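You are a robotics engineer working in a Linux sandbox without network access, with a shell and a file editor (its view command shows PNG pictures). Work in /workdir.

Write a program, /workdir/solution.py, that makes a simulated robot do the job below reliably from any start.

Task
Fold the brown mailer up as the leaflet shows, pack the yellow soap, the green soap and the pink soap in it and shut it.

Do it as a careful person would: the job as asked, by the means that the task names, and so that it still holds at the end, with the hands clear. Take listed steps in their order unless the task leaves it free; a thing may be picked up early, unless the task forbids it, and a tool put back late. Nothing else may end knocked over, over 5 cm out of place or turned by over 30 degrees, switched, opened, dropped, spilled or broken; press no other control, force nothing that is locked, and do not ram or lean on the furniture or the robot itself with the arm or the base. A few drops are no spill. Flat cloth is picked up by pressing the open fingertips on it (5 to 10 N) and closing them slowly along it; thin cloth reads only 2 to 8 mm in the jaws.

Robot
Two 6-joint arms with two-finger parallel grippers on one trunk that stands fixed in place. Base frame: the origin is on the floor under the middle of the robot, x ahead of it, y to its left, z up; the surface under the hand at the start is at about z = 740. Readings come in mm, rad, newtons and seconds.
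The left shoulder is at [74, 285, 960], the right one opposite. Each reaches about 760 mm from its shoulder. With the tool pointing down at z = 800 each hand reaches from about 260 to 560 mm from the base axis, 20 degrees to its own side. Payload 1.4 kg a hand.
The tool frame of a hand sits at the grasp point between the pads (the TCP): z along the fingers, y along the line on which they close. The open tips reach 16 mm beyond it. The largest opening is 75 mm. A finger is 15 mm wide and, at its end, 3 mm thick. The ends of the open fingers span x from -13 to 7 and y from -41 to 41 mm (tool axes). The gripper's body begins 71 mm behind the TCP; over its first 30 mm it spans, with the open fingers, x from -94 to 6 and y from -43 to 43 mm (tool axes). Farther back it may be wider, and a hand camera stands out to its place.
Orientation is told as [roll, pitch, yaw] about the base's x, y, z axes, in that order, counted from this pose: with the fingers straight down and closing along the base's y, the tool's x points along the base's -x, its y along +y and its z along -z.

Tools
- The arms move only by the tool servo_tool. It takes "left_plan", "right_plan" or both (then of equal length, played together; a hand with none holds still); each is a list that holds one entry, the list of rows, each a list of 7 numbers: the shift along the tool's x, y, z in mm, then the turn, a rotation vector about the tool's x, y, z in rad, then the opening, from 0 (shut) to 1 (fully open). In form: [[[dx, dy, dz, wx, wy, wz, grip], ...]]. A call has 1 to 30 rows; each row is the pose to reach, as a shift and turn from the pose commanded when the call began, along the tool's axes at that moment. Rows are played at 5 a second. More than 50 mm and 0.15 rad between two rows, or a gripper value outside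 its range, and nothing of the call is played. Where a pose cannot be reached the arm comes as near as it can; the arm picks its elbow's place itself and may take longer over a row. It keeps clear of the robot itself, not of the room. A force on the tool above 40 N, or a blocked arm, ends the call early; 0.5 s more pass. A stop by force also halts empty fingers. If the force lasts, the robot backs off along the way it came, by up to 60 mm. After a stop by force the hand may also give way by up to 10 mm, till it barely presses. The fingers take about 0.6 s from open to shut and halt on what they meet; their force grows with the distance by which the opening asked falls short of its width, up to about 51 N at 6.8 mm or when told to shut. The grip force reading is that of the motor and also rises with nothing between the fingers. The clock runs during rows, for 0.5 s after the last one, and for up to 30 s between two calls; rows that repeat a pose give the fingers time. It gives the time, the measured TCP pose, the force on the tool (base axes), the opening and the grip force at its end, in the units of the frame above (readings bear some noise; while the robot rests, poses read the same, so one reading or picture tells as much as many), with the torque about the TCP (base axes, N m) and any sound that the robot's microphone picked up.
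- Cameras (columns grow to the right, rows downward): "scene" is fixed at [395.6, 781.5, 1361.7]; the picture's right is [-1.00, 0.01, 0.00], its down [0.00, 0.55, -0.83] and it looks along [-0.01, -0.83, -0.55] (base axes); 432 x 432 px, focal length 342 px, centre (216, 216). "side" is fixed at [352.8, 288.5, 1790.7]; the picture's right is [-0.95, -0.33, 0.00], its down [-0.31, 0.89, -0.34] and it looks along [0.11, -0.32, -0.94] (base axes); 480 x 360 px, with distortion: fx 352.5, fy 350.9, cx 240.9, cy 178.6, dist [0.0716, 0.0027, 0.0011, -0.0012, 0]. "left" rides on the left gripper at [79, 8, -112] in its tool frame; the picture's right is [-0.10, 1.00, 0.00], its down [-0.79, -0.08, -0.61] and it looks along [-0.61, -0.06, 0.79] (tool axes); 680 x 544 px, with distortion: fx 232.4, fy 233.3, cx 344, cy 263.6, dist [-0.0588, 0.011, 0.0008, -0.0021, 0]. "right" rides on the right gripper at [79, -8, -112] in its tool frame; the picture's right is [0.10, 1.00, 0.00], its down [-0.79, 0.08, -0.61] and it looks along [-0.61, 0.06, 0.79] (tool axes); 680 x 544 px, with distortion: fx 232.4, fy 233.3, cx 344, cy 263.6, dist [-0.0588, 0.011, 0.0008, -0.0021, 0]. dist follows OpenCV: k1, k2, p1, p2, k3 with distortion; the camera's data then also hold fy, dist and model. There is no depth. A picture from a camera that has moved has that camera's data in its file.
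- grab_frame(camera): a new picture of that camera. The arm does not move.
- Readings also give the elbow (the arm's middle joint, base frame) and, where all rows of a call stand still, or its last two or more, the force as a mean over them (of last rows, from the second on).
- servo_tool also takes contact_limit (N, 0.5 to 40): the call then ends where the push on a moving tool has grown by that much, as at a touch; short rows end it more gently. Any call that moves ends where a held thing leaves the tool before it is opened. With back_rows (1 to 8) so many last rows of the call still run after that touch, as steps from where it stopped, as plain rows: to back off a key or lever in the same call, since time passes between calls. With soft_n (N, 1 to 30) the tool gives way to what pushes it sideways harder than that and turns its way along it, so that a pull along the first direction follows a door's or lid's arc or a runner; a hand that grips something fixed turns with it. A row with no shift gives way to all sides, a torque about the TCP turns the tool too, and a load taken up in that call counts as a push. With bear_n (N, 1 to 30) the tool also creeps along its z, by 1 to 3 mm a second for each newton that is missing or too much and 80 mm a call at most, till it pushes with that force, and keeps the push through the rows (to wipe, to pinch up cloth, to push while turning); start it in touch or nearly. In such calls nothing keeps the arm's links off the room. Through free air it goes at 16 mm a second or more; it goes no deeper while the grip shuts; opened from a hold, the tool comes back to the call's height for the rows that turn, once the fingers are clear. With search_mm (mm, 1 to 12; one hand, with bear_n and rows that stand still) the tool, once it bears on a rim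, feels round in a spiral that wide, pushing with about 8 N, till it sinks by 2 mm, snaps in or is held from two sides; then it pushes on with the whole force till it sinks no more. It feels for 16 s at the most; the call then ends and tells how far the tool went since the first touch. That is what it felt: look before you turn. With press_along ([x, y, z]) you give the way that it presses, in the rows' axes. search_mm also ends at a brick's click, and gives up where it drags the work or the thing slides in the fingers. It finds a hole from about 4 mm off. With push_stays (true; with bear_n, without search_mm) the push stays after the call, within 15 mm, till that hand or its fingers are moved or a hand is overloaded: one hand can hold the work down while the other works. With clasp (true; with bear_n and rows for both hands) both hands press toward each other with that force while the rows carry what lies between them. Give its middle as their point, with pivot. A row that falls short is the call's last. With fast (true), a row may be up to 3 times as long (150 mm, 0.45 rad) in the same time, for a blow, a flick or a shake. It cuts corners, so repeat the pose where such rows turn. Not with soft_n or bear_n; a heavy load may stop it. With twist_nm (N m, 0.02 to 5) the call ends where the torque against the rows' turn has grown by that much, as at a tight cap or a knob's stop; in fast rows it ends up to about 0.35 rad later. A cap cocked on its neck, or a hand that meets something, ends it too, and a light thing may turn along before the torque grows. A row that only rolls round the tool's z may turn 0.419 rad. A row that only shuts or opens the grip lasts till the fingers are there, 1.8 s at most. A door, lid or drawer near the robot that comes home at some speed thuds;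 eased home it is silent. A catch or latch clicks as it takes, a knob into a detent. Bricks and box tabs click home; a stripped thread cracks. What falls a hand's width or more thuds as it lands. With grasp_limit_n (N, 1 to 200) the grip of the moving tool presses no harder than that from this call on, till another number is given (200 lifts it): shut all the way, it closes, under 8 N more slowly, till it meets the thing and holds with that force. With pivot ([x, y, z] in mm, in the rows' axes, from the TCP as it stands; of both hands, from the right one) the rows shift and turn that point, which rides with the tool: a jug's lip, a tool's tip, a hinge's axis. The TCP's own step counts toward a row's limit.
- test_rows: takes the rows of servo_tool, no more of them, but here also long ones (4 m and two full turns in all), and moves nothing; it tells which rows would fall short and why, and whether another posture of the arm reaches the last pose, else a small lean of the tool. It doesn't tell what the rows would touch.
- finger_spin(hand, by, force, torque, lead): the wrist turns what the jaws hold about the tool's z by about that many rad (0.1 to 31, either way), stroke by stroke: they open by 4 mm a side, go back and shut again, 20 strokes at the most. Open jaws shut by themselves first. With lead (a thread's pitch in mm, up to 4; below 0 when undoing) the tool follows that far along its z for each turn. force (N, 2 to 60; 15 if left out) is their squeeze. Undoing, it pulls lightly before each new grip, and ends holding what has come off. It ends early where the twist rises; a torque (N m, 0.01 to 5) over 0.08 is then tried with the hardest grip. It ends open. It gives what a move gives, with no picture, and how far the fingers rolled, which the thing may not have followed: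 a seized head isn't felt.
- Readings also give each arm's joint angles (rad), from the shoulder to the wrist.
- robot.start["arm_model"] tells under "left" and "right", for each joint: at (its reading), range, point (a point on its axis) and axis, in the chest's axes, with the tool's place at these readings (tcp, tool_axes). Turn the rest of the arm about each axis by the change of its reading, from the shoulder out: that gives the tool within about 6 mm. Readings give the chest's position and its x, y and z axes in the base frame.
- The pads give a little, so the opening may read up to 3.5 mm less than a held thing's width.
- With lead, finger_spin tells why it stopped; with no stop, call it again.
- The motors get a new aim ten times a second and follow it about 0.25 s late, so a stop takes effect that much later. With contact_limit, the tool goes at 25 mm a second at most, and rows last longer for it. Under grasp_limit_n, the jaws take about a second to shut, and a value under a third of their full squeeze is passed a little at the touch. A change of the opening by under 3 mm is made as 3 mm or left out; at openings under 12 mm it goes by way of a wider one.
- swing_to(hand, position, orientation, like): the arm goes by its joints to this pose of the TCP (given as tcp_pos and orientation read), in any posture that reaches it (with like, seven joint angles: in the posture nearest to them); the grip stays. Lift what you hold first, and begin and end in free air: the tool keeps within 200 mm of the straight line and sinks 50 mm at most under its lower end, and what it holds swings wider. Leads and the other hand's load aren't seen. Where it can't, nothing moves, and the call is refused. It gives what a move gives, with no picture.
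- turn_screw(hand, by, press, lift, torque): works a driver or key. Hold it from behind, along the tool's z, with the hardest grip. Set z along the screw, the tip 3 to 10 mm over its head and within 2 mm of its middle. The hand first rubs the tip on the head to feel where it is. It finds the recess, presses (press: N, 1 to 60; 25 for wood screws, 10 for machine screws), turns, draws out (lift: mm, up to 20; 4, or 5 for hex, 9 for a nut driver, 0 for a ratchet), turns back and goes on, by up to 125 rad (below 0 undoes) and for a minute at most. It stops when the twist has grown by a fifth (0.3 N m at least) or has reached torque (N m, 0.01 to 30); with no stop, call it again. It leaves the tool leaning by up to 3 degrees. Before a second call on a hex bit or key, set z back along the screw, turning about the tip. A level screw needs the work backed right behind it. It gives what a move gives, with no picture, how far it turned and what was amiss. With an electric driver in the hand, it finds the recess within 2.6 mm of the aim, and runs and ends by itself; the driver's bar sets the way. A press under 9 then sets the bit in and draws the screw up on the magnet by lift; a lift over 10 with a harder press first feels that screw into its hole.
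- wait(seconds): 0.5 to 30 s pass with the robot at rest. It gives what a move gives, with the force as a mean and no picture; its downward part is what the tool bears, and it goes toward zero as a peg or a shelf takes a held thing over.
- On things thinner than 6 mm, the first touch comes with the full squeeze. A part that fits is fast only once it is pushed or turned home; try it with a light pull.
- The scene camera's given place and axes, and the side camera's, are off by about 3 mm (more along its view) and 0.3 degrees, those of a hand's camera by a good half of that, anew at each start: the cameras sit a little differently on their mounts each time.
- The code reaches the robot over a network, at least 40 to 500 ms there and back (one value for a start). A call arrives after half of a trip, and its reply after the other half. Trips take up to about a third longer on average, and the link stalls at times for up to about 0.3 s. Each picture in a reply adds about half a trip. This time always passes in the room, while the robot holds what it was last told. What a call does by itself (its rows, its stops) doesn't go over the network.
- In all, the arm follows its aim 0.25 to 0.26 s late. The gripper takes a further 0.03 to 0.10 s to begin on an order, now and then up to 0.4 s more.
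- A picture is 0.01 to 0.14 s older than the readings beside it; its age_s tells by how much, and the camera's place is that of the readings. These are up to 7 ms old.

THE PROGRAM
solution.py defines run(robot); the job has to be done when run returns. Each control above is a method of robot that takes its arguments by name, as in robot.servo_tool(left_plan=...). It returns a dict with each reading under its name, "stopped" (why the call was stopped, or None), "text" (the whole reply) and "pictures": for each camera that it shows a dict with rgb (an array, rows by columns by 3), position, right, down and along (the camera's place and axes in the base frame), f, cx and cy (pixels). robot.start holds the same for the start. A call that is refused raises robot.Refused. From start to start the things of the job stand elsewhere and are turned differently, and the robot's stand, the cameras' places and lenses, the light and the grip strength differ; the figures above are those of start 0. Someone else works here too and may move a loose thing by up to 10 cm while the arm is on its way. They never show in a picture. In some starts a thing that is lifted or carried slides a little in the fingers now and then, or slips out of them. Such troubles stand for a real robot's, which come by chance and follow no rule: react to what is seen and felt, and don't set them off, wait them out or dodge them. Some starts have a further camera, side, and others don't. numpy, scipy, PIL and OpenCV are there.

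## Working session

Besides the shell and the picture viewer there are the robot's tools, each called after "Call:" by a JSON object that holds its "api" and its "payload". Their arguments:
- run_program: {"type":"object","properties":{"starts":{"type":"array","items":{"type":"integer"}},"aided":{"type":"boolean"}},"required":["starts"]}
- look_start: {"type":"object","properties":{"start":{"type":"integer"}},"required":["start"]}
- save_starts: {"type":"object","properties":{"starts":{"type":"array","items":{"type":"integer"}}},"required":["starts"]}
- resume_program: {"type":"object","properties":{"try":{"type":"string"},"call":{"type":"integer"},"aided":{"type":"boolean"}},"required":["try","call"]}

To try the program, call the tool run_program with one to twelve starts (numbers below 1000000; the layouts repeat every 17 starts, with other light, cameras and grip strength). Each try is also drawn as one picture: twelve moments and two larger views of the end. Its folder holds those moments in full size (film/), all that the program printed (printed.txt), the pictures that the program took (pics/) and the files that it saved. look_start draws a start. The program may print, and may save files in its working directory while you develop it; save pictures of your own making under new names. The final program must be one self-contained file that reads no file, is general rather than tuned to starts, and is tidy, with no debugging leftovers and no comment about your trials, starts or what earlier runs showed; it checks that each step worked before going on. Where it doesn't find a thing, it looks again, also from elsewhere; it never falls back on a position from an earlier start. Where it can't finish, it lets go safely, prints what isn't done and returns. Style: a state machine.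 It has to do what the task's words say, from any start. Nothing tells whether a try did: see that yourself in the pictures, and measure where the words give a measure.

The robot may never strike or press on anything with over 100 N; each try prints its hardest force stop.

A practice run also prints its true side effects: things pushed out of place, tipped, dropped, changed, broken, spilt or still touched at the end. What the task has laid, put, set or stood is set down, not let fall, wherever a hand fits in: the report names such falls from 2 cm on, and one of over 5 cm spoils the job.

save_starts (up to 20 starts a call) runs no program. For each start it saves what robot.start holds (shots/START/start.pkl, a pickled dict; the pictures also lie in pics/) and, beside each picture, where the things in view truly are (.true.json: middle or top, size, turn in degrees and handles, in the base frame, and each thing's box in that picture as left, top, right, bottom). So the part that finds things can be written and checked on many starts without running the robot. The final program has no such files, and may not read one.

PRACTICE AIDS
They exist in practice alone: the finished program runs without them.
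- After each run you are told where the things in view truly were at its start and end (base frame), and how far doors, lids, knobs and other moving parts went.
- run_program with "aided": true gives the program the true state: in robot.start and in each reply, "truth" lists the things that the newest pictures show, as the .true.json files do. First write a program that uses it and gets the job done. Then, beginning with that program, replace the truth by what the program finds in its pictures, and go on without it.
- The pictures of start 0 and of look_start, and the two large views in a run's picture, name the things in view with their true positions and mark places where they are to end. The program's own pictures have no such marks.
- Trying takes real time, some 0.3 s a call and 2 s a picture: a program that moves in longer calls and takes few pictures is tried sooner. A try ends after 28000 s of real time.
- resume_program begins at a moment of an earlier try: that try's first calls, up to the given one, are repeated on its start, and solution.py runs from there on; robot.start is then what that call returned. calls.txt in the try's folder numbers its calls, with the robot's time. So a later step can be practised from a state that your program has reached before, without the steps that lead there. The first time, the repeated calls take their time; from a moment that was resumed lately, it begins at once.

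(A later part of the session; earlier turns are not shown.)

```bash
cd /workdir && wc src/*.py && cat src/p1_geometry.py src/p2_mailer.py
```

```text
  235  1388  8764 src/p1_geometry.py
  116   731  5153 src/p2_mailer.py
  507  3430 26883 src/p3_sight.py
  222  1256 10832 src/p4_motion.py
  113   671  4402 src/p5_poses.py
  644  3504 32738 src/p6_job.py
 1837 10980 88772 total
"""Folds a roll-end mailer from its flat blank, packs three soaps in it and shuts it.

The program is a state machine (class Job). It keeps a model of the mailer (its place on the mat and
the angle of each crease) and fits that model to the hand cameras' pictures. The next state is chosen
from what the model shows, so a step that did not take is done again.

Lengths are in mm, forces in newtons, and angles in degrees unless a name or a docstring says rad.
"""
import copy
import re
from collections import Counter, namedtuple
from enum import Enum

import cv2
import numpy as np
from scipy.ndimage import gaussian_filter1d
from scipy.optimize import least_squares
from scipy.spatial import ConvexHull
from scipy.spatial.transform import Rotation

# ---------------------------------------------------------------------------------------- geometry

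EX, EY, EZ = np.eye(3)
TOOL_DOWN = np.diag([-1.0, 1.0, -1.0])
TABLE = 740.0
rad, deg, norm = np.radians, np.degrees, np.linalg.norm


def vec(*values):
    return np.array(values, float)


def unit(v):
    return np.asarray(v, float) / norm(v)


def sin(angle):
    return np.sin(rad(angle))


def cos(angle):
    return np.cos(rad(angle))


def rotv(w):
    """The rotation matrix of a rotation vector in rad."""
    return cv2.Rodrigues(np.asarray(w, float).reshape(3))[0]


def logr(R):
    """The rotation vector in rad of a rotation matrix."""
    return Rotation.from_matrix(R).as_rotvec()


def turn(axis, angle):
    return rotv(np.asarray(axis, float) * rad(angle))


def pose(R=None, p=(0, 0, 0)):
    T = np.eye(4)
    if R is not None:
        T[:3, :3] = R
    T[:3, 3] = p
    return T


def inv(T):
    return pose(T[:3, :3].T, -T[:3, :3].T @ T[:3, 3])


def apply(T, points):
    return np.asarray(points, float) @ T[:3, :3].T + T[:3, 3]


def about(point, axis, angle):
    """The turn about an axis through a point."""
    R = turn(axis, angle)
    return pose(R, point - R @ np.asarray(point, float))


def shifted(T, x=0, y=0, z=0):
    return pose(None, (x, y, z)) @ T


def backed(T, distance):
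    """A tool pose drawn back along its fingers."""
    return T @ pose(None, (0, 0, -distance))


def between(A, B, t):
    return pose(A[:3, :3] @ rotv(t * logr(A[:3, :3].T @ B[:3, :3])), A[:3, 3] + t * (B[:3, 3] - A[:3, 3]))


def apart(A, B):
    """The distance and the angle between two poses."""
    return norm(A[:3, 3] - B[:3, 3]), deg(norm(logr(A[:3, :3].T @ B[:3, :3])))


def yaw_of(T):
    return deg(np.arctan2(T[1, 0], T[0, 0]))


def carried(before, after):
    """The slide and the turn about z that take two points to where they are afterwards."""
    (ax, ay, _), (bx, by, _) = before[1] - before[0], after[1] - after[0]
    R = rotv(EZ * (np.arctan2(by, bx) - np.arctan2(ay, ax)))
    return pose(R, after.mean(0) - R @ before.mean(0))


def orthonormal(M):
    U, _, V = np.linalg.svd(M)
    return U @ V


def tool(point, z, x, at=(0, 0, 0)):
    """The tool pose with these axes that has its own point `at` on `point`."""
    z = unit(z)
    x = unit(x - (np.asarray(x, float) @ z) * z)
    R = np.c_[x, np.cross(z, x), z]
    return pose(R, point - R @ np.asarray(at, float))


# -------------------------------------------------------------------------------------------- arms

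RIGHT, LEFT = 1, -1
BOTH = (RIGHT, LEFT)
SIDE_NAME = {RIGHT: 'right', LEFT: 'left'}
JOINT_LOW = vec(-2.58, -1.53, 0.035, -1.535, 0.035, -2.059)
JOINT_HIGH = vec(3.02, 2.06, 3.05, 1.535, 3.106, 2.059)
JOINT_STIFFNESS = vec(330, 600, 400, 25, 13, 14) * 1000  # N mm per rad
JOINT_LAG = rad(vec(0.08, 0.2, 0.18, 0.62, 0.55, 0.6))  # how far friction makes each joint trail
WRIST = vec(-44, 0, -166.3)  # in the tool's frame
WIDEST = 75.0


def arm_angles(side, T):
    """The joint angles in rad for a tool pose, and the least margin in degrees to a joint's end."""
    x, z = T[:3, 0], T[:3, 2]
    wrist = apply(T, WRIST) - vec(60, -300 * side, 960)
    azimuth = np.arctan2(wrist[1], wrist[0])
    radial, across = vec(np.cos(azimuth), np.sin(azimuth), 0), vec(-np.sin(azimuth), np.cos(azimuth), 0)
    last = unit(vec(z @ radial, z[2]))
    out, high = np.hypot(wrist[0], wrist[1]) - 20 - 74 * last[0], wrist[2] - 74 * last[1]
    upper, lower, kink = 264.0, np.hypot(245, 60), np.arctan2(60, 245)
    far = np.clip(np.hypot(out, high), 60, upper + lower - 0.01)
    q2 = np.pi / 2 - np.arctan2(high, out) - np.arccos((upper ** 2 + far ** 2 - lower ** 2) / (2 * upper * far))
    q3 = np.pi + kink - np.arccos((upper ** 2 + lower ** 2 - far ** 2) / (2 * upper * lower))
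    q4 = (1.5 * np.pi - q2 - q3 - np.arctan2(last[1], last[0])) % (2 * np.pi) - np.pi
    normal = last[1] * radial - last[0] * EZ
    roll = np.arctan2(np.cross(normal, x) @ z, normal @ x)
    q = vec(side * azimuth, q2, q3, q4, np.pi / 2 - side * np.arcsin(np.clip(z @ across, -1, 1)), side * roll)
    return q, deg(min((q - JOINT_LOW).min(), (JOINT_HIGH - q).min(), q3 - kink - 0.05))


def arm_links(side, q):
    """The tool's pose at these joint angles, and the places of the elbow, the forearm's end and the wrist."""
    radial = vec(np.cos(q[0]), side * np.sin(q[0]), 0)

    def way(angle):
        return np.cos(angle) * radial + np.sin(angle) * EZ

    a1, a2, a3 = np.pi / 2 - np.cumsum(q[1:4])
    elbow = vec(60, -300 * side, 960) + 20 * radial + 264 * way(a1)
    knee = elbow + 245 * way(a2) + 60 * way(a2 + np.pi / 2)
    wrist = knee + 74 * way(a3)
    z = np.sin(q[4]) * way(a3) + side * np.cos(q[4]) * np.cross(EZ, radial)
    return tool(wrist, z, rotv(z * side * q[5]) @ -way(a3 + np.pi / 2), WRIST), elbow, knee, wrist


def arm_bent(side, T, change):
    """The tool's pose when the joints turn by `change` (rad) from where they are at T."""
    q = arm_angles(side, T)[0]
    return arm_links(side, q + change)[0] @ inv(arm_links(side, q)[0]) @ T


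def arm_rates(side, T, point):
    """For a radian at each joint, how far this point of the tool moves, and about what axis the tool turns."""
    q = arm_angles(side, T)[0]
    here, *nudged = (arm_links(side, q + step)[0] for step in 0.001 * np.eye(7, 6, -1))
    return (np.array([apply(N, point) - apply(here, point) for N in nudged]) * 1000,
            np.array([logr(N[:3, :3] @ here[:3, :3].T) for N in nudged]) * 1000)


def arm_give(side, T, force, point):
    """How far (rad) the soft joints must be overdriven for this point of the tool to push with this force."""
    return arm_rates(side, T, point)[0] @ force / JOINT_STIFFNESS


def within_reach(side, T):
    """The pose with the same grasp point, leaned as far as the joints' ends make it."""
    for _ in range(8):
        q = arm_angles(side, T)[0]
        allowed = np.clip(q, JOINT_LOW + 0.03, JOINT_HIGH - 0.03)
        if norm(q - allowed) < 0.002:
            break
        T = pose(arm_links(side, allowed)[0][:3, :3], T[:3, 3])
    return T


def on_the_way(side, A, B, t):
    """A pose between A and B: the grasp point goes straight, and a wide turn goes the way that the joints allow."""
    T = between(A, B, t)
    if t < 1 and apart(A, B)[1] > 40:
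        qa, qb = arm_angles(side, A)[0], arm_angles(side, B)[0]
        T[:3, :3] = arm_links(side, qa + t * (qb - qa))[0][:3, :3]
    return T


def ease(side, T):
    """The least of the arm's joint margin (degrees) and its gap (mm) to the plate that carries the arms."""
    q, margin = arm_angles(side, T)
    _, _, knee, wrist = arm_links(side, q)
    motor = wrist + 66 * unit(np.cross(np.cross(EZ, wrist - vec(60, -300 * side, 0)), knee - wrist))
    balls = np.array([knee, wrist, motor, *apply(T, [(88, -8 * side, -118), (-72, 45, -66), (-72, -45, -66)])])
    gaps = norm(np.maximum(np.abs(balls - (0, 0, 866)) - (146, 420, 26), 0), axis=1) - (53, 37, 37, 21, 22, 22)
    return min(margin, gaps.min())


def hand_parts(width):
    """Convex pieces of a gripper as corner points in its tool frame; the last one is the camera's boom."""
    def box(xs, ys, zs):
        return np.array([(x, y, z) for x in xs for y in ys for z in zs], float)

    parts = []
    for s in (-1, 1):
        w = s * width / 2
        neck = box((-25.5, 6.8), (w, w + 7.2 * s), [-12])
        parts += [np.vstack([box((-3.5, 6.5), (w, w + 2.2 * s), [16.5]), box((-13, 6.6), (w, w + 4 * s), [6]), neck]),
                  np.vstack([neck, box((-55, 7), (w, w + 22 * s), [-47]), box((-62, 7), (w, w + 24 * s), [-60])]),
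                  np.vstack([box((-55, -50), (w, w + 20 * s), [-46]), box((-94, -50), (w, w + 22 * s), (-58, -72))]),
                  box((-94, 7), (w - 30 * s, w + 25 * s), (-59, -73))]
    barrel = np.array([(31 * cos(a) - 44, 31 * sin(a), z) for a in range(0, 360, 30) for z in (-92, -215)])
    return parts + [box((-94, 7), (-44, 44), (-72, -92)), barrel, box((-20, 90), (-14, 14), (-124, -100))]


# ------------------------------------------------------------------------------- the mailer's model
# The mailer's frame has its origin in the middle of the floor panel, x to the right and y toward the lid.

HALF = 1.5  # half the card's thickness
WALL_Y = 51.5  # where the front and back walls are hinged
EAR_X = 95.0
LID_LENGTH = 99.3
WALL_HEIGHT = 63.3


def blank_panels():
    """Each panel of the flat blank: its parent, a point on its crease, the crease's axis and its outline."""
    def whole(half):
        return half + [(-x, y) for x, y in reversed(half)]

    tuck = [(83, 214.1), (83, 251), (81.3, 259.4), (76.6, 266.6), (69.4, 271.3), (61, 273)]
    front = [(95, -51.5), (95, -115.5), (12, -115.5), (10, -109), (5, -104.8)]
    ear = [(95, 55.5), (139, 55.5), (143.2, 60), (143.2, 97), (117.5, 111.5), (95, 112.8)]
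    wing = [(86.5, 117.7), (95, 118.7), (103, 121.3), (112, 126.5), (122, 135), (132, 147), (141, 160),
            (141, 189.5), (86.5, 209)]
    panels = {'floor': (None, (0, 0), (0, 0), whole([(98.3, -51.5), (98.3, 51.5)])),
              'front': ('floor', (0, -51.5), (-1, 0), whole(front)),
              'back': ('floor', (0, 51.5), (1, 0), whole([(95, 51.5), (95, 114.8)])),
              'lid': ('back', (0, 114.8), (1, 0), whole([(86.5, 114.8), (86.5, 214.1)])),
              'tuck': ('lid', (0, 214.1), (1, 0), whole(tuck))}
    for side in (LEFT, RIGHT):
        strips = {'outer': [(98.3, 53.4), (161.3, 53.4)], 'top': [(161.3, 49.4), (168.1, 49.2)],
                  'inner': [(168.1, 49.2), (230.5, 46.6)]}
        flaps = [('front_ear', 'front', [(x, -y) for x, y in ear]), ('back_ear', 'back', ear), ('wing', 'lid', wing)]
        flaps += [(name, parent, strips[name] + [(x, -y) for x, y in reversed(strips[name])])
                  for name, parent in (('outer', 'floor'), ('top', ('outer', side)), ('inner', ('top', side)))]
        for name, parent, outline in flaps:
            panels[name, side] = (parent, (side * outline[0][0], 0), (0, -side), [(side * x, y) for x, y in outline])
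    return panels


PANELS = blank_panels()
INDEX = {name: i for i, name in enumerate(PANELS)}
PARENT = [INDEX.get(panel[0], -1) for panel in PANELS.values()]
PIVOT = np.array([(*panel[1], 0) for panel in PANELS.values()], float)
AXIS = np.array([(*panel[2], 0) for panel in PANELS.values()], float)
OUTLINE = [np.array([(x, y, 0) for x, y in panel[3]], float) for panel in PANELS.values()]
COUNT = len(PANELS)


def carried_by():
    """A table that tells whether crease j moves panel i."""
    table = np.eye(COUNT, dtype=bool)
    for i in range(1, COUNT):
        table[i] |= table[PARENT[i]]
    return table


def panel_atlas():
    """The panel's number at each half millimetre of the flat blank, and 255 beside it."""
    atlas = np.full((840, 1000), 255, np.uint8)
    for i, outline in enumerate(OUTLINE):
        cv2.fillPoly(atlas, [np.round((outline[:, :2] + (250, 130)) * 32).astype(np.int32)], i, shift=4)
    return atlas


MOVES, ATLAS = carried_by(), panel_atlas()


def panel_at(points):
    column = np.clip(np.round((points[..., 0] + 250) * 2), 0, 999).astype(int)
    row = np.clip(np.round((points[..., 1] + 130) * 2), 0, 839).astype(int)
    return ATLAS[row, column]


def rim_samples(step=4.0):
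    """Points along the panels' rims: place, outward normal, panel, and the panel beyond (the same at a cut edge)."""
    rows = []
    for i, outline in enumerate(OUTLINE):
        for a, b in zip(outline, np.roll(outline, -1, 0)):
            n = max(1, round(norm(b - a) / step))
            out = np.cross(unit(b - a), EZ)
            if panel_at((a + b) / 2 - out) != i:
                out = -out
            for t in (np.arange(n) + 0.5) / n:
                point = a + t * (b - a)
                j = int(panel_at(point + 1.2 * out))
                if j != PARENT[i]:
                    rows.append((*point, *out, i, j if j != 255 and PARENT[j] == i else i))
    for side in BOTH:  # the slots in the floor that take the tabs
        for y in (-7, -2.4, 2.4, 7):
            rows += [(side * 89.2, y, 0, side, 0, 0, 0, 0), (side * 94.2, y, 0, -side, 0, 0, 0, 0)]
    rows = np.array(rows)
    return rows[:, :3], rows[:, 3:6], rows[:, 6].astype(int), rows[:, 7].astype(int)


RIM_POINT, RIM_OUT, RIM_PANEL, RIM_NEXT = rim_samples()


def panel_frames(place, angles):
    """For each panel, the pose that takes it from the flat blank to where it is."""
    frames = [place]
    for i in range(1, COUNT):
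        frames.append(frames[PARENT[i]] @ about(PIVOT[i], AXIS[i], angles[i]))
    return np.array(frames)


def cast(frames, eye, points):
    """Where each ray from the eye through a point meets each panel (1 at the point, inf for a miss)."""
    R = frames[:, :3, :3]
    origin = np.einsum('kji,kj->ki', R, eye - frames[:, :3, 3])
    ray = (points - eye) @ R
    t = -origin[:, None, 2] / np.where(np.abs(ray[..., 2]) < 1e-9, 1e-9, ray[..., 2])
    hit = panel_at(origin[:, None] + t[..., None] * ray) == np.arange(COUNT)[:, None]
    return np.where(hit & (t > 0), t, np.inf)


def on_table(x, y, yaw=-90.0, z=TABLE + HALF):
    return pose(turn(EZ, yaw), (x, y, z))
```

```bash
cd /workdir && cat src/p4_motion.py src/p5_poses.py
```

```text
# ------------------------------------------------------------------------------------------ motion

class Trouble(Exception):
    """A step did not go as planned."""


def cut_up(starts, paths, step, angle):
    """The hands' paths of (pose, opening) in rows of at most this step and angle, keeping pace with each other."""
    rows, last = {side: [] for side in paths}, dict(starts)
    for i in range(max(map(len, paths.values()))):
        goals = {side: path[min(i, len(path) - 1)] for side, path in paths.items()}
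        spans = [np.divide(apart(last[side][0], T), (step, angle)) for side, (T, _) in goals.items()]
        count = max(1, int(np.ceil(np.max(spans) - 1e-6)))
        for side, (T, grip) in goals.items():
            start, old_grip = last[side]
            rows[side] += [(on_the_way(side, start, T, t), old_grip + t * (grip - old_grip))
                           for t in np.arange(1, count + 1) / count]
        last = goals
    return rows


class Arms:
    """Moves the arms through poses as they are read, ahead of the friction in their joints."""

    def __init__(self, robot):
        self.robot, self.reply, self.heard = robot, robot.start, ''
        self.goal = {side: self.reading(side) for side in BOTH}
        self.sent = dict(self.goal)  # the goal with the allowance for friction
        self.grip = {side: min(self.width(side), WIDEST) for side in BOTH}
        self.lag = {side: np.zeros(6) for side in BOTH}
        self.adrift = set(BOTH)  # hands whose commanded pose is only roughly known

    def reading(self, side):
        name = SIDE_NAME[side]
        R = Rotation.from_euler('xyz', self.reply[name + '_orientation']).as_matrix()
        return pose(R @ TOOL_DOWN, self.reply[name + '_tcp_pos'])

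    def width(self, side):
        return self.reply[SIDE_NAME[side] + '_gripper_width']

    def call(self, name, **arguments):
        self.reply = getattr(self.robot, name)(**arguments)
        self.heard += self.reply['text']

    def wait(self, seconds):
        self.call('wait', seconds=seconds)

    def swing(self, side, T):
        """Goes to a pose by the joints, which also makes the commanded pose known again."""
        self.call('swing_to', hand=SIDE_NAME[side], position=T[:3, 3].tolist(),
                  orientation=Rotation.from_matrix(T[:3, :3] @ TOOL_DOWN).as_euler('xyz').tolist(),
                  like=np.insert(arm_angles(side, T)[0], 2, 0).tolist())
        self.goal[side] = self.sent[side] = self.reading(side) if self.reply['stopped'] else T
        if not self.reply['stopped']:
            self.adrift.discard(side)

    def settle(self, side):
        """Takes stock of a hand that rests in free air."""
        self.goal[side] = self.reading(side)
        if side in self.adrift:
            self.sent[side] = arm_bent(side, self.goal[side], self.lag[side])
        self.lag[side] = arm_angles(side, self.sent[side])[0] - arm_angles(side, self.goal[side])[0]

    def ahead(self, side, rows):
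        """The rows with each joint commanded ahead by as much as it will trail."""
        last = arm_angles(side, self.goal[side])[0]
        for T, grip in rows:
            q = arm_angles(side, T)[0]
            self.lag[side] += (np.sign(q - last) * JOINT_LAG - self.lag[side]) * np.minimum(1, np.abs(q - last) / rad(0.15))
            last = q
            yield within_reach(side, arm_bent(side, T, self.lag[side])), grip

    def play(self, rows, **options):
        """Plays each hand's rows of (pose, opening) in one call. Returns why it ended early, or None."""
        plans = {}
        for side, part in rows.items():
            steps = [(inv(self.sent[side]) @ T, np.clip(grip / WIDEST, 0, 1)) for T, grip in part]
            plans[SIDE_NAME[side] + '_plan'] = [[np.r_[T[:3, 3], logr(T[:3, :3]), grip].tolist() for T, grip in steps]]
        self.call('servo_tool', **plans, **options)
        ended = self.reply['stopped'] or ('out of reach' if 'hand out of reach' in self.reply['text'] else None)
        for side, part in rows.items():
            self.sent[side], self.grip[side] = part[-1]
        for side in BOTH if 'now the measured one' in str(ended) else rows if ended else ():
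            self.sent[side] = self.reading(side)
            self.adrift.add(side)
        return ended

    def follow(self, paths, step, **options):
        """Plays each hand's path of (pose, opening). Returns why it ended early, or None."""
        rows = cut_up({side: (self.goal[side], self.grip[side]) for side in paths}, paths, step, min(7.5, step / 2.2))
        rows = {side: list(self.ahead(side, rows[side])) for side in paths}
        while any(rows.values()):
            rows = cut_up({side: (self.sent[side], self.grip[side]) for side in paths}, rows, 49, 8.4)
            ended, done = self.play({side: part[:30] for side, part in rows.items()}, **options), 30
            if ended:
                left = re.search(r'row (\d+) \((\w+) hand\): the held thing left', ended)
                done = int(left[1]) if left else 0
                if not left or rows[RIGHT if left[2] == 'right' else LEFT][done - 1][1] == 0:
                    self.goal |= {side: self.reading(side) for side in paths}
                    return ended
                self.grip |= {side: part[done - 1][1] for side, part in rows.items()}  # open fingers only brushed past
            rows = {side: part[done:] for side, part in rows.items()}
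        self.goal |= {side: path[-1][0] for side, path in paths.items()}
        return None


TIP = vec(1.5, 0, 18)  # the end of the shut fingers, in the tool's frame
Way = namedtuple('Way', 'pose grip force point place', defaults=(None, None, TIP, None))
Way.__doc__ = """A pose for the right hand in the mailer's frame (or in that of `place`); the left hand mirrors it.

On the way there the opening goes to `grip`, and the tool's `point` comes to push with `force`.
"""


def mirrored(side, T):
    return np.diag([side, 1, 1, 1]) @ T @ np.diag([1, side, 1, 1])


def each(sides):
    return sides if isinstance(sides, tuple) else (sides,)


class Hands:
    """Moves the hands in the mailer's frame, and keeps the model up to date from their cameras."""

    def __init__(self, robot):
        self.robot, self.arms = robot, Arms(robot)
        self.model = Model(on_table(*HOME))
        self.mount = {side: nominal_mount(side) for side in BOTH}
        self.meant = dict(self.arms.goal)  # the goals without what is added for pushing
        self.load = {}

    def true_pose(self, side):
        return self.model.truly(side, self.arms.reading(side))

    def real(self, side):
        """Where the hand is, as a pose for a Way."""
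        return mirrored(side, inv(self.model.place) @ self.true_pose(side))

    def held(self, side):
        """Where the hand was last sent, as a pose for a Way."""
        return mirrored(side, inv(self.model.place) @ self.model.truly(side, self.meant[side]))

    def for_arm(self, side, way):
        """A Way's pose as the arm will read it, without and with what is added for pushing."""
        place = self.model.place if way.place is None else way.place
        T = self.model.as_read(side, place @ mirrored(side, way.pose))
        if way.force is None:
            return T, T
        force = place[:3, :3] @ (way.force * vec(side, 1, 1))
        return T, arm_bent(side, T, arm_give(side, T, force, way.point * vec(1, side, 1)))

    def move(self, sides, *ways, grip=None, step=45, hold=0, may_stop=False, **options):
        """Takes one hand or both through Ways or plain poses, or through what a function gives for each side.

        The opening goes to `grip` at once, rows are at most `step` mm long, and the last one is played
        `hold` more times. An early end raises Trouble, or with `may_stop` is returned.
        """
        paths, meant = {}, {}
        for side in each(sides):
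            opening = self.arms.grip[side] = self.arms.grip[side] if grip is None else grip
            paths[side] = []
            for way in ways[0](side) if callable(ways[0]) else ways:
                way = way if isinstance(way, Way) else Way(way)
                opening = opening if way.grip is None else min(way.grip, WIDEST)
                meant[side], goal = self.for_arm(side, way)
                paths[side].append((goal, opening))
            paths[side] += paths[side][-1:] * hold
        ended = self.arms.follow(paths, step, **options)
        for side in paths:
            self.model.hand_moved(side, 0.04 + np.dot(apart(self.meant[side], meant[side]), (1 / 400, 1 / 60)))
            self.meant[side] = self.arms.goal[side] if ended else meant[side]
        if ended and not may_stop:
            raise Trouble(ended)
        return ended

    def jaws(self, sides, grip, **options):
        """Changes the opening where the hands are."""
        for side in each(sides):
            self.arms.grip[side] = grip
        self.arms.follow({side: [(self.arms.goal[side], grip)] for side in each(sides)}, 45, **options)

    def let_go(self, sides, grip=30, distance=50):
        self.jaws(sides, grip)
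        self.move(sides, lambda side: [backed(self.real(side), distance)])

    def view_of(self, picture, side=None):
        """A picture as a View in which the grippers, and a soap in them, are marked."""
        view = View(picture, side)
        if side:
            view.reading, view.mount = self.arms.reading(side), self.mount[side]
            self.model.aim(view)
        for hand in BOTH:
            parts = hand_parts(self.arms.width(hand))[:-1 if hand == side else None] + self.load.get(hand, [])
            view.hide([apply(self.true_pose(hand), part) for part in parts])
        return view

    def picture(self, camera):
        return self.robot.grab_frame(camera=camera)['pictures'][camera]

    def snap(self, side):
        return self.view_of(self.picture(SIDE_NAME[side]), side)

    def look(self, sides, slid=3, tipped=0.5, free=True):
        """Fits the model to new pictures; `slid` and `tipped` tell how far the mailer may have moved."""
        self.arms.wait(0.5)
        for side in each(sides) if free else ():
            self.arms.settle(side)
            self.meant[side] = self.arms.goal[side]
        views = [self.snap(side) for side in each(sides)]
        self.model.loosen(slid, tipped)
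        best = self.model.updated(views)
        doubted = [view.side for view in views if best.agreement[view.side] < 0.5 or best.strain > 60]
        if doubted:
            others = [self.model.moved(views)] + [best.strayed(views, side) for side in doubted]
            best = max(best, *others, key=lambda model: model.score + 30 * (model is best))
        if min(best.agreement.values()) < 0.2:
            raise Trouble('the mailer is not as expected')
        self.model = best
        return views


# ------------------------------------------------------------------------------------------- poses
# All are for the right hand, in the mailer's frame: x is outward, y away from the robot, z up.

HOME = 405.0, 0.0  # where both arms reach all round the mailer
FLOOR_EDGE = vec(98.3, 0, -HALF)
BACK_CREASE = vec(0, WALL_Y, 0)


def from_front(point, inward=0, away=0, at=TIP):
    """Fingers down and closing along x, the camera on the robot's side; the tips lean inward and away."""
    R = turn(EY, inward) @ turn(EX, away)
    return tool(vec(*point), R @ -EZ, R @ -EY, at)


def from_side(point, inward=0, away=0, at=TIP):
    """Fingers down and closing along y, the camera on the outer side; the tips lean inward and away."""
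    R = turn(EX, away) @ turn(EY, inward)
    return tool(vec(*point), R @ -EZ, R @ EX, at)


READY = from_front((160, -25, 170), 28, 8)


def at_back_ear(out, z, lean, push=0, lift=0):
    """The outer fingertip at a back ear, `out` from the middle, pushing outward and upward."""
    pad = vec(1.5, -15, 18)
    return Way(from_front((out, 76, z), lean, at=pad), 30, vec(push, 0, lift), pad)


def at_front_wall(out, z, lean, push=0, lift=0, grip=30):
    """The same at the front wall."""
    pad = vec(5.5, grip / 2, 17.5)
    return Way(from_side((32, -out, z), np.interp(out, (35, 65), (30, 20)), lean, pad), grip, vec(0, -push, lift), pad)


def on_back_ear(angle, away, out, along):
    """A grip on a standing back ear while the back wall is at this angle."""
    return from_front(apply(about(BACK_CREASE, EX, angle), (EAR_X, WALL_Y + along, out)), 0, away)


def on_front_wall(angle, clear=0):
    reach = 36 + clear
    return from_side((76 + clear * sin(15), -WALL_Y - reach * cos(angle), reach * sin(angle)), 15, 90 - angle)


def at_front_ear(angle, force=0, z=38):
    """The shut fingers' side against the outer face of a standing front ear."""
    along, inward = vec(cos(angle), sin(angle), 0), vec(-sin(angle), cos(angle), 0)
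    corner = vec(-5.5, np.interp(angle, (60, 110), (14, -5.3)), 0)
    return Way(from_front(vec(EAR_X, -WALL_Y, z) + 33 * along - HALF * inward - corner), force=force * inward)


def roller(spot, inward=0, away=28, grip=0, y=-8):
    """The inner fingertip at (x, z), where it rolls a side wall."""
    return Way(from_front((spot[0], y, spot[1]), inward, away, (1.5, grip / 2, 17)), grip)


def under_strip(outer, top, inner, along):
    """The place (x, z) on the outer face of the inner wall when a side strip's creases have these angles."""
    a, b, c = np.cumsum((outer, top, inner))
    return vec(98.3 + 63 * cos(a) + 6.8 * cos(b) + along * cos(c) + 2.5 * sin(c),
               63 * sin(a) + 6.8 * sin(b) + along * sin(c) - 2.5 * cos(c))


def on_soap(away, z=0, y=0):
    """A grip across a soap, in the soap's frame."""
    return from_front((0, y - 13 * away / 27, 2 + z), 0, away, (6.5, 0, 16.5))


def lid_frame(lid):
    """Axes on the lid's crease: z along the lid, y out of its printed face."""
    return pose(turn(EX, lid), (0, WALL_Y, WALL_HEIGHT))


def tuck_frame(lid, tuck):
    return lid_frame(lid) @ pose(turn(EX, tuck), (0, 0, LID_LENGTH))


def on_wing(wing, lid=0):
    return lid_frame(lid) @ pose(turn(EZ, -wing), (86.5, 0, 0)) @ from_side((27, 0, 58), 48)


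def on_tuck(lid, tuck):
    return tuck_frame(lid, tuck) @ from_side((50, 0, 26), 45)


def across(a, b, z, at):
    """The Way that has one fingertip at a and the other at b, with the fingers about along z."""
    y = unit(b - a)
    z = unit(z - (z @ y) * y)
    return Way(tool((a + b) / 2, z, np.cross(y, z), at), norm(b - a))


def round_wing(lid, tuck, x, out, along, clear):
    """The outer fingertip beside a wing, the inner one `clear` above the tuck."""
    outer, inner = apply(lid_frame(lid), (x, -out, along)), apply(tuck_frame(lid, tuck), (x - 33, HALF + clear, 17))
    return across(outer, inner, vec(-0.6, sin(0.6 * lid + 5), -cos(0.6 * lid + 5)), (2, 0, 16.5))


def on_lid(lid, along, x=0, clear=0):
    return apply(lid_frame(lid), (x, HALF + clear, along))


def poke(point, inward, away):
    """The shut fingertips at a point."""
    return Way(from_side(point, inward, away, (4, 0, 17.5)), 0)


def fork(y, z, away, grip=50):
    """The front fingertip at (y, z), where it draws the tuck in while the other one rests on the lid."""
    return Way(from_side((4, y, z), 25, away, (5, grip / 2, 16.5)), grip)
```

```bash
cd /workdir && sed -n 1,330p src/p6_job.py
```

```text
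# ----------------------------------------------------------------------------------------- the job

class State(Enum):
    """The states; each value names the method that carries it out."""
    FIND = 'find'
    FIND_SOAP = 'find_soap'
    MOVE_SOAP = 'move_soap'
    CENTRE = 'centre'
    BACK_EAR = 'fold_back_ear'
    BACK_WALL = 'raise_back_wall'
    FRONT_WALL = 'raise_front_wall'
    FRONT_EAR = 'fold_front_ear'
    SIDE_WALL = 'roll_side_wall'
    PACK = 'pack'
    CREASE_WINGS = 'crease_wings'
    CREASE_TUCK = 'crease_tuck'
    WINGS_IN = 'put_wings_in'
    TUCK_IN = 'put_tuck_in'
    PRESS_HOME = 'press_home'
    DONE = 'done'


class Job(Hands):
    """The state machine. Every state begins and ends with both hands clear above the mailer."""

    TRIES = 4
    SOAP_LEAN = 27  # the lean of a grip that keeps the hand clear of the upright lid

    def __init__(self, robot):
        super().__init__(robot)
        self.found = False
        self.home = self.first_home = None
        self.soaps = {}  # the poses of those on the mat
        self.packed = {}  # the x of each in the mailer
        self.tries = Counter()

    def run(self):
        while True:
            state, *subject = step = self.decide()
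            if state is State.DONE:
                print('The mailer is folded, packed and shut.')
                return
            self.tries[step] += 1
            if self.tries[step] > self.TRIES:
                print('Not done: stuck at', state.value.replace('_', ' '), *subject)
                return
            self.carry_out(state, subject)

    def carry_out(self, state, subject):
        self.arms.heard = ''
        try:
            getattr(self, state.value)(*subject)
            self.survey()
        except (Trouble, self.robot.Refused) as trouble:
            print(f'{state.value}: {trouble}')
            self.recover()

    def decide(self):
        """The next state and its subject, from what the model shows."""
        angle, walls = self.model.angle, [side for side in BOTH if ('outer', side) not in self.model.locked]
        if not self.found:
            return State.FIND,
        for name, soap in self.soaps.items():
            awkward = self.awkward(soap, 16 if self.tries[State.PACK, name] else 10)
            if (self.crowds(soap) if walls else awkward) and self.tries[State.MOVE_SOAP, name] < self.TRIES:
                return State.MOVE_SOAP, name
        if len(walls) == 2:
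            flat = bool(angle('back') < 25)
            if self.off(self.first_home if flat else self.home) and self.tries[State.CENTRE, flat] < self.TRIES:
                return State.CENTRE, flat
            for side in BOTH:
                if flat and angle(('back_ear', side)) < 82:
                    return State.BACK_EAR, side
            if flat:
                return State.BACK_WALL,
            if angle('front') < 72:
                return State.FRONT_WALL,
        for side in walls:
            if angle(('front_ear', side)) < 82:
                return State.FRONT_EAR, side
        if walls:
            return State.SIDE_WALL, walls[0]
        for name in SOAP_HUES:
            if name not in self.packed:
                return State.PACK if name in self.soaps else State.FIND_SOAP, name
        if angle('lid') < 25:
            if min(angle(('wing', side)) for side in BOTH) < 45:
                return State.CREASE_WINGS,
            return (State.CREASE_TUCK,) if angle('tuck') < 45 else (State.WINGS_IN,)
        if angle('lid') + angle('tuck') < 150:
            return State.TUCK_IN,
        return (State.PRESS_HOME,) if angle('lid') < 86 else (State.DONE,)

    # ---- looking round

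    def survey(self):
        """Takes the hands to where they wait, and looks with both."""
        place = on_table(*np.clip(self.model.place[:2, 3], (360, -70), (440, 70)))
        self.move(BOTH, Way(READY, place=place), grip=WIDEST, grasp_limit_n=200)
        for side in sorted(self.arms.adrift):
            self.arms.swing(side, self.arms.goal[side])
        self.note_soaps(self.look(BOTH, slid=6))

    def recover(self):
        """Lets go, draws the hands out and up, and looks at every crease afresh."""
        self.jaws(BOTH, 40, grasp_limit_n=200)
        self.move(BOTH, lambda side: [backed(self.real(side), 45), shifted(backed(self.real(side), 60), z=40)],
                  step=20, may_stop=True)
        for name in INDEX.keys() - self.model.locked.keys() - {'floor'}:
            self.model.expect(name, self.model.angle(name), 25)
        self.survey()

    def fixed_views(self):
        return [self.view_of(self.picture(camera)) for camera in self.robot.start['pictures'] if camera not in SIDE_NAME.values()]

    def find(self):
        """Finds the blank and the soaps, and chooses where to work."""
        for side in BOTH:
            self.arms.swing(side, self.for_arm(side, Way(shifted(READY, z=30), place=on_table(*HOME)))[0])
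        self.jaws(BOTH, WIDEST)
        views = []
        for side in BOTH:
            picture = self.picture(SIDE_NAME[side])
            mount, seen = find_mount(View(picture, side), self.arms.width(side))
            self.mount[side] = mount if seen > 0.4 else self.mount[side]
            views.append(self.view_of(picture, side))
        fixed = self.fixed_views()
        place, fit = max(find_blank(fixed), find_blank(views), key=lambda found: found[1])
        if fit < 0.3:
            raise Trouble('the blank is not seen')
        self.model = Model(place)
        views = self.look(BOTH) + fixed
        self.note_soaps(views)
        self.choose_home(views)
        self.found = True

    def note_soaps(self, views):
        """Notes where the soaps are that these pictures show. The nearest view counts."""
        seen = [(norm(soap[:3, 3] - view.eye) * (1 if view.side else 0.4), name, soap) for view in views
                for name, soap in find_soaps(view, SOAP_HUES.keys() - self.packed.keys(), self.model.place).items()]
        for _, name, soap in sorted(seen, key=lambda item: -item[0]):
            self.soaps[name] = soap
        for name, soap in list(self.soaps.items()):
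            if self.model.locked and in_mailer(self.model.place, soap[:3, 3]):
                self.packed[name] = apply(inv(self.model.place), self.soaps.pop(name)[:3, 3])[0]
                self.model.cover_floor()

    def choose_home(self, views):
        """Where the mailer is worked on: midway between the soaps, and short of what stands behind the flat blank."""
        ys = [soap[1, 3] for soap in self.soaps.values()]
        y = np.clip((min([y for y in ys if y > 0], default=300) + max([y for y in ys if y < 0], default=-300)) / 2, -25, 25)
        far = max(apply(self.model.place, outline)[:, 0].max() for outline in OUTLINE)
        while far < 660 and on_mat(views, far + 20, y, 0, 100) > 0.85:
            far += 10
        self.home, self.first_home = on_table(HOME[0], y), on_table(np.clip(far - 273, 300, 360), y)

    def off(self, home, slack=1):
        distance, angle = apart(self.model.place, home)
        return distance > 22 * slack or angle > 7 * slack

    # ---- placing the mailer

    def centre(self, flat):
        """Slides the mailer to its place under two fingertips."""
        start, goal = self.model.place, self.first_home if flat else self.home
        spots = np.array([(x, y, 0) for x in range(-210, 211, 10) for y in range(-100, 200, 10)], float)
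        spots = spots[(panel_at(spots[:, None] + 24 * np.vstack([np.eye(3), -np.eye(3)])) != 255).all(1)]
        if any(self.model.angle(name) > 8 for name in INDEX):
            spots = spots[(np.abs(spots[:, 0]) > 145) & (np.abs(spots[:, 1]) < 25)]

        def finger(side, z, force=0):
            wanted = (390, -130 * side, TABLE)
            spot = min(spots, key=lambda p: sum(norm(apply(T, p) - wanted) ** 2 for T in (start, goal)))
            return Way(from_front((0, 0, z), 8), force=-force * EZ, place=on_table(*apply(start, spot)[:2]))

        def tips():
            return np.array([apply(self.true_pose(side), TIP) for side in BOTH])

        def drag(side):
            now, tip = self.model.place, apply(self.true_pose(side), TIP)
            shifts = [apply(between(now, goal, share) @ inv(now), tip) - tip for share in np.linspace(0, 1, 9)]
            return [Way(self.held(side), force=-3 * EZ, place=shifted(now, *shift[:2])) for shift in shifts]

        self.move(BOTH, lambda side: [finger(side, 100), finger(side, 22)], grip=0)
        self.look(BOTH)
        if apart(self.model.place, start)[0] > 12:
            return
        self.move(BOTH, lambda side: [finger(side, 1.5), finger(side, 0, 3)], step=8)
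        for _ in range(3):
            before = tips()
            self.move(BOTH, drag, step=14)
            self.model.put(carried(before, tips()) @ self.model.place, 10, 5)
            self.look(BOTH, free=False)
            if not self.off(goal, 0.6):
                break
        self.move(BOTH, lambda side: [Way(self.real(side), force=-2 * EZ), *(shifted(self.real(side), z=z) for z in (10, 100))])

    def carry_home(self, sides):
        """Slides the mailer to its place with hands that grip it."""
        if apart(self.model.place, self.home)[0] > 8 or apart(self.model.place, self.home)[1] > 3:
            self.move(sides, lambda side: [Way(shifted(self.held(side), z=z), place=place)
                                           for z, place in ((2, None), (2, self.home), (0, self.home))], step=18)
            self.model.put(self.home, 6, 3)

    # ---- front and back walls, and their ears

    def pin(self, side, T, force):
        """Holds the blank down with the shut fingertips. Returns the Way that does so."""
        way = Way(shifted(T, z=-1), force=-force * EZ)
        self.move(side, T, way, step=7)
        return way

    def push_flap(self, side, pin, ways, step):
        """One hand goes through these Ways, while the one that pins the blank pushes back."""
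        holding = self.held(-side)
        back = [Way(holding, force=pin.force + way.force * (1, -1, 0)) for way in ways]
        self.move(BOTH, lambda hand: ways if hand == side else back, step=step)

    def fold_flap(self, side, pin, name, finger, crease, length, force, slant, lowest):
        """With a fingertip under a raised flap, folds it far over, so that it springs back to upright.

        The finger begins with this slant, and with its tip at the height `lowest`.
        """
        first = np.clip(self.model.angle(name), 12, 60)
        under = np.clip((length * sin(first) - lowest) / cos(slant), 9, 0.36 * length)

        def lifting(a):
            lean = np.interp(a, (35, 70), (slant, 20))
            z = max(length * sin(a) - under * cos(lean), lowest)
            return finger(crease + length * cos(a) - under * sin(lean), z, lean, -0.6 * force, 0.25 * force)

        def pressing(a, f):
            reach, lean = 0.77 * length, np.interp(a, (90, 150), (20, 10))
            return finger(crease + reach * cos(a) + HALF * sin(a), reach * sin(a) - HALF * cos(a), lean, -f * sin(a), f * cos(a))

        self.push_flap(side, pin, [lifting(a) for a in np.linspace(first, 70, 10)], 10)
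        self.model.expect(name, 50, 25)
        self.look(side, free=False)
        if self.model.angle(name) < 35:
            self.move(side, finger(crease + length + 8, 75, 15))
            return
        over = [pressing(a, force * np.interp(a, (78, 156), (0.5, 1))) for a in np.linspace(78, 156, 7)]
        self.push_flap(side, pin, over, 12)
        self.arms.wait(5)
        self.push_flap(side, pin, [pressing(135, force / 3), pressing(112, 0), pressing(90, 0), finger(crease + 14, 90, 10)], 20)
        self.model.expect(name, 85, 22)

    def fold_back_ear(self, side):
        """Pries an ear up by its cut edge till it leaves room for a fingertip, and then folds it."""
        ear, length, spot = ('back_ear', side), 48.2, from_front((55, 76, HALF), 10)
        edge = EAR_X + length
        self.move(BOTH, lambda hand: [at_back_ear(edge + 8, z, 10) if hand == side else Way(shifted(spot, z=z), 0) for z in (75, 16)])
        self.look(BOTH)
        pin = self.pin(-side, spot, 16)
        for _ in range(3):
            if self.model.angle(ear) > 9:
                self.move(side, at_back_ear(edge + 6, 2, 20), step=10)
                self.fold_flap(side, pin, ear, at_back_ear, EAR_X, length, 3.5, 20, 2)
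                break
            ways = [at_back_ear(edge + 6, 3, 10), at_back_ear(edge + 6, -1.5, 10, 0, -3), at_back_ear(edge, -1.5, 10, -7, -2)]
            ways += [at_back_ear(EAR_X + np.sqrt(length ** 2 - z ** 2), z - 2, 10, z / 9 - 7) for z in range(4, 37, 4)]
            self.push_flap(side, pin, ways + [at_back_ear(edge + 8, 36, 10), at_back_ear(edge + 8, 16, 15)], 7)
            self.model.expect(ear, 12, 9)
            self.look(side)
        self.rise(BOTH)

    def rise(self, sides, z=90):
        """Lifts the hands straight up till the fingertips are at least this high."""
        def ways(side):
            T = self.real(side)
            return [shifted(T, z=8), shifted(T, z=max(8, z - apply(T, TIP)[2]))]

        self.move(sides, ways)

    def raise_back_wall(self):
        """Takes the back wall by its ears, and creases it."""
        def low(angle):
            return on_back_ear(angle, angle - 2, 14, 22)

        def high(angle):
            return on_back_ear(angle, angle - 50, 28, 16)

        self.move(BOTH, backed(low(0), 52), grip=36)
        self.look(BOTH)
        self.move(BOTH, low(0), step=15)
        self.jaws(BOTH, 0)
        self.move(BOTH, *(shifted(low(angle), z=-1) for angle in range(5, 51, 5)), step=12)
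        self.model.expect('back', 48, 9)
        self.look(BOTH, slid=6, tipped=1, free=False)
        for side in BOTH:
            self.jaws(side, 24)
            self.move(side, on_back_ear(50, 25, 24, 18), high(50))
            self.jaws(side, 0)
        self.carry_home(BOTH)
        self.move(BOTH, *(shifted(high(angle), z=-1) for angle in range(55, 98, 6)), step=12)
        self.arms.wait(10)
        self.move(BOTH, high(85), high(72), high(60), high(50), step=12)
        self.model.expect('back', 46, 10)
        self.let_go(BOTH)

    def nearer_hand(self):
        return RIGHT if self.model.place[1, 3] < 0 else LEFT

    def raise_front_wall(self):
        """One hand tips the blank by its lid, so that the other gets under the front wall; then it pins the floor."""
        side, spot = self.nearer_hand(), tool(vec(14, 14, HALF), vec(-sin(32), sin(3), -cos(32)), vec(cos(59), -sin(59), 0), TIP)
        pin = Way(shifted(spot, z=-1), force=-24 * EZ)

        def on_back(tip, y=0, z=0):
            point = apply(inv(self.model.place) @ self.model.frames[INDEX['lid']], (55, 160, HALF))
            return Way(from_front(apply(about(BACK_CREASE, EX, -tip), point) + (0, y, z), 15, 18), 0)

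        def beside(out, z, lean, push=0):
            return at_front_wall(out, z, lean, push, grip=70)

        self.move(BOTH, lambda hand: [beside(128, 110, 10), beside(128, 18, 20)] if hand == side else [on_back(0, -40, 60), on_back(0, -14, 14)])
        self.look(BOTH)
        tip = 13 if self.model.angle('front') < 15 else 0
        self.move(-side, on_back(0), on_back(tip), step=8)
        self.move(side, beside(116, 9, 24), beside(93, 7, 30), step=14)
        self.move(-side, on_back(0, -10, 10), shifted(spot, z=70), shifted(spot, z=14))
        self.move(BOTH, lambda hand: [beside(93, 7, 30, -1), beside(93, 7, 30, -3.5)] if hand == side
                  else [shifted(spot, z=4), Way(pin.pose, force=pin.force - 3.5 * EY)], step=7)
        self.model.expect('front', max(self.model.angle('front'), 24), 11)
        self.look(side, free=False)
        if self.model.angle('front') > 9:
            self.fold_flap(side, pin, 'front', at_front_wall, WALL_Y, 64, 6, 30, 7)
        self.rise(BOTH, 110)
        for hand in BOTH:  # the floor bends the ears back a little
            self.model.expect(('front_ear', hand), -12, 8)
```

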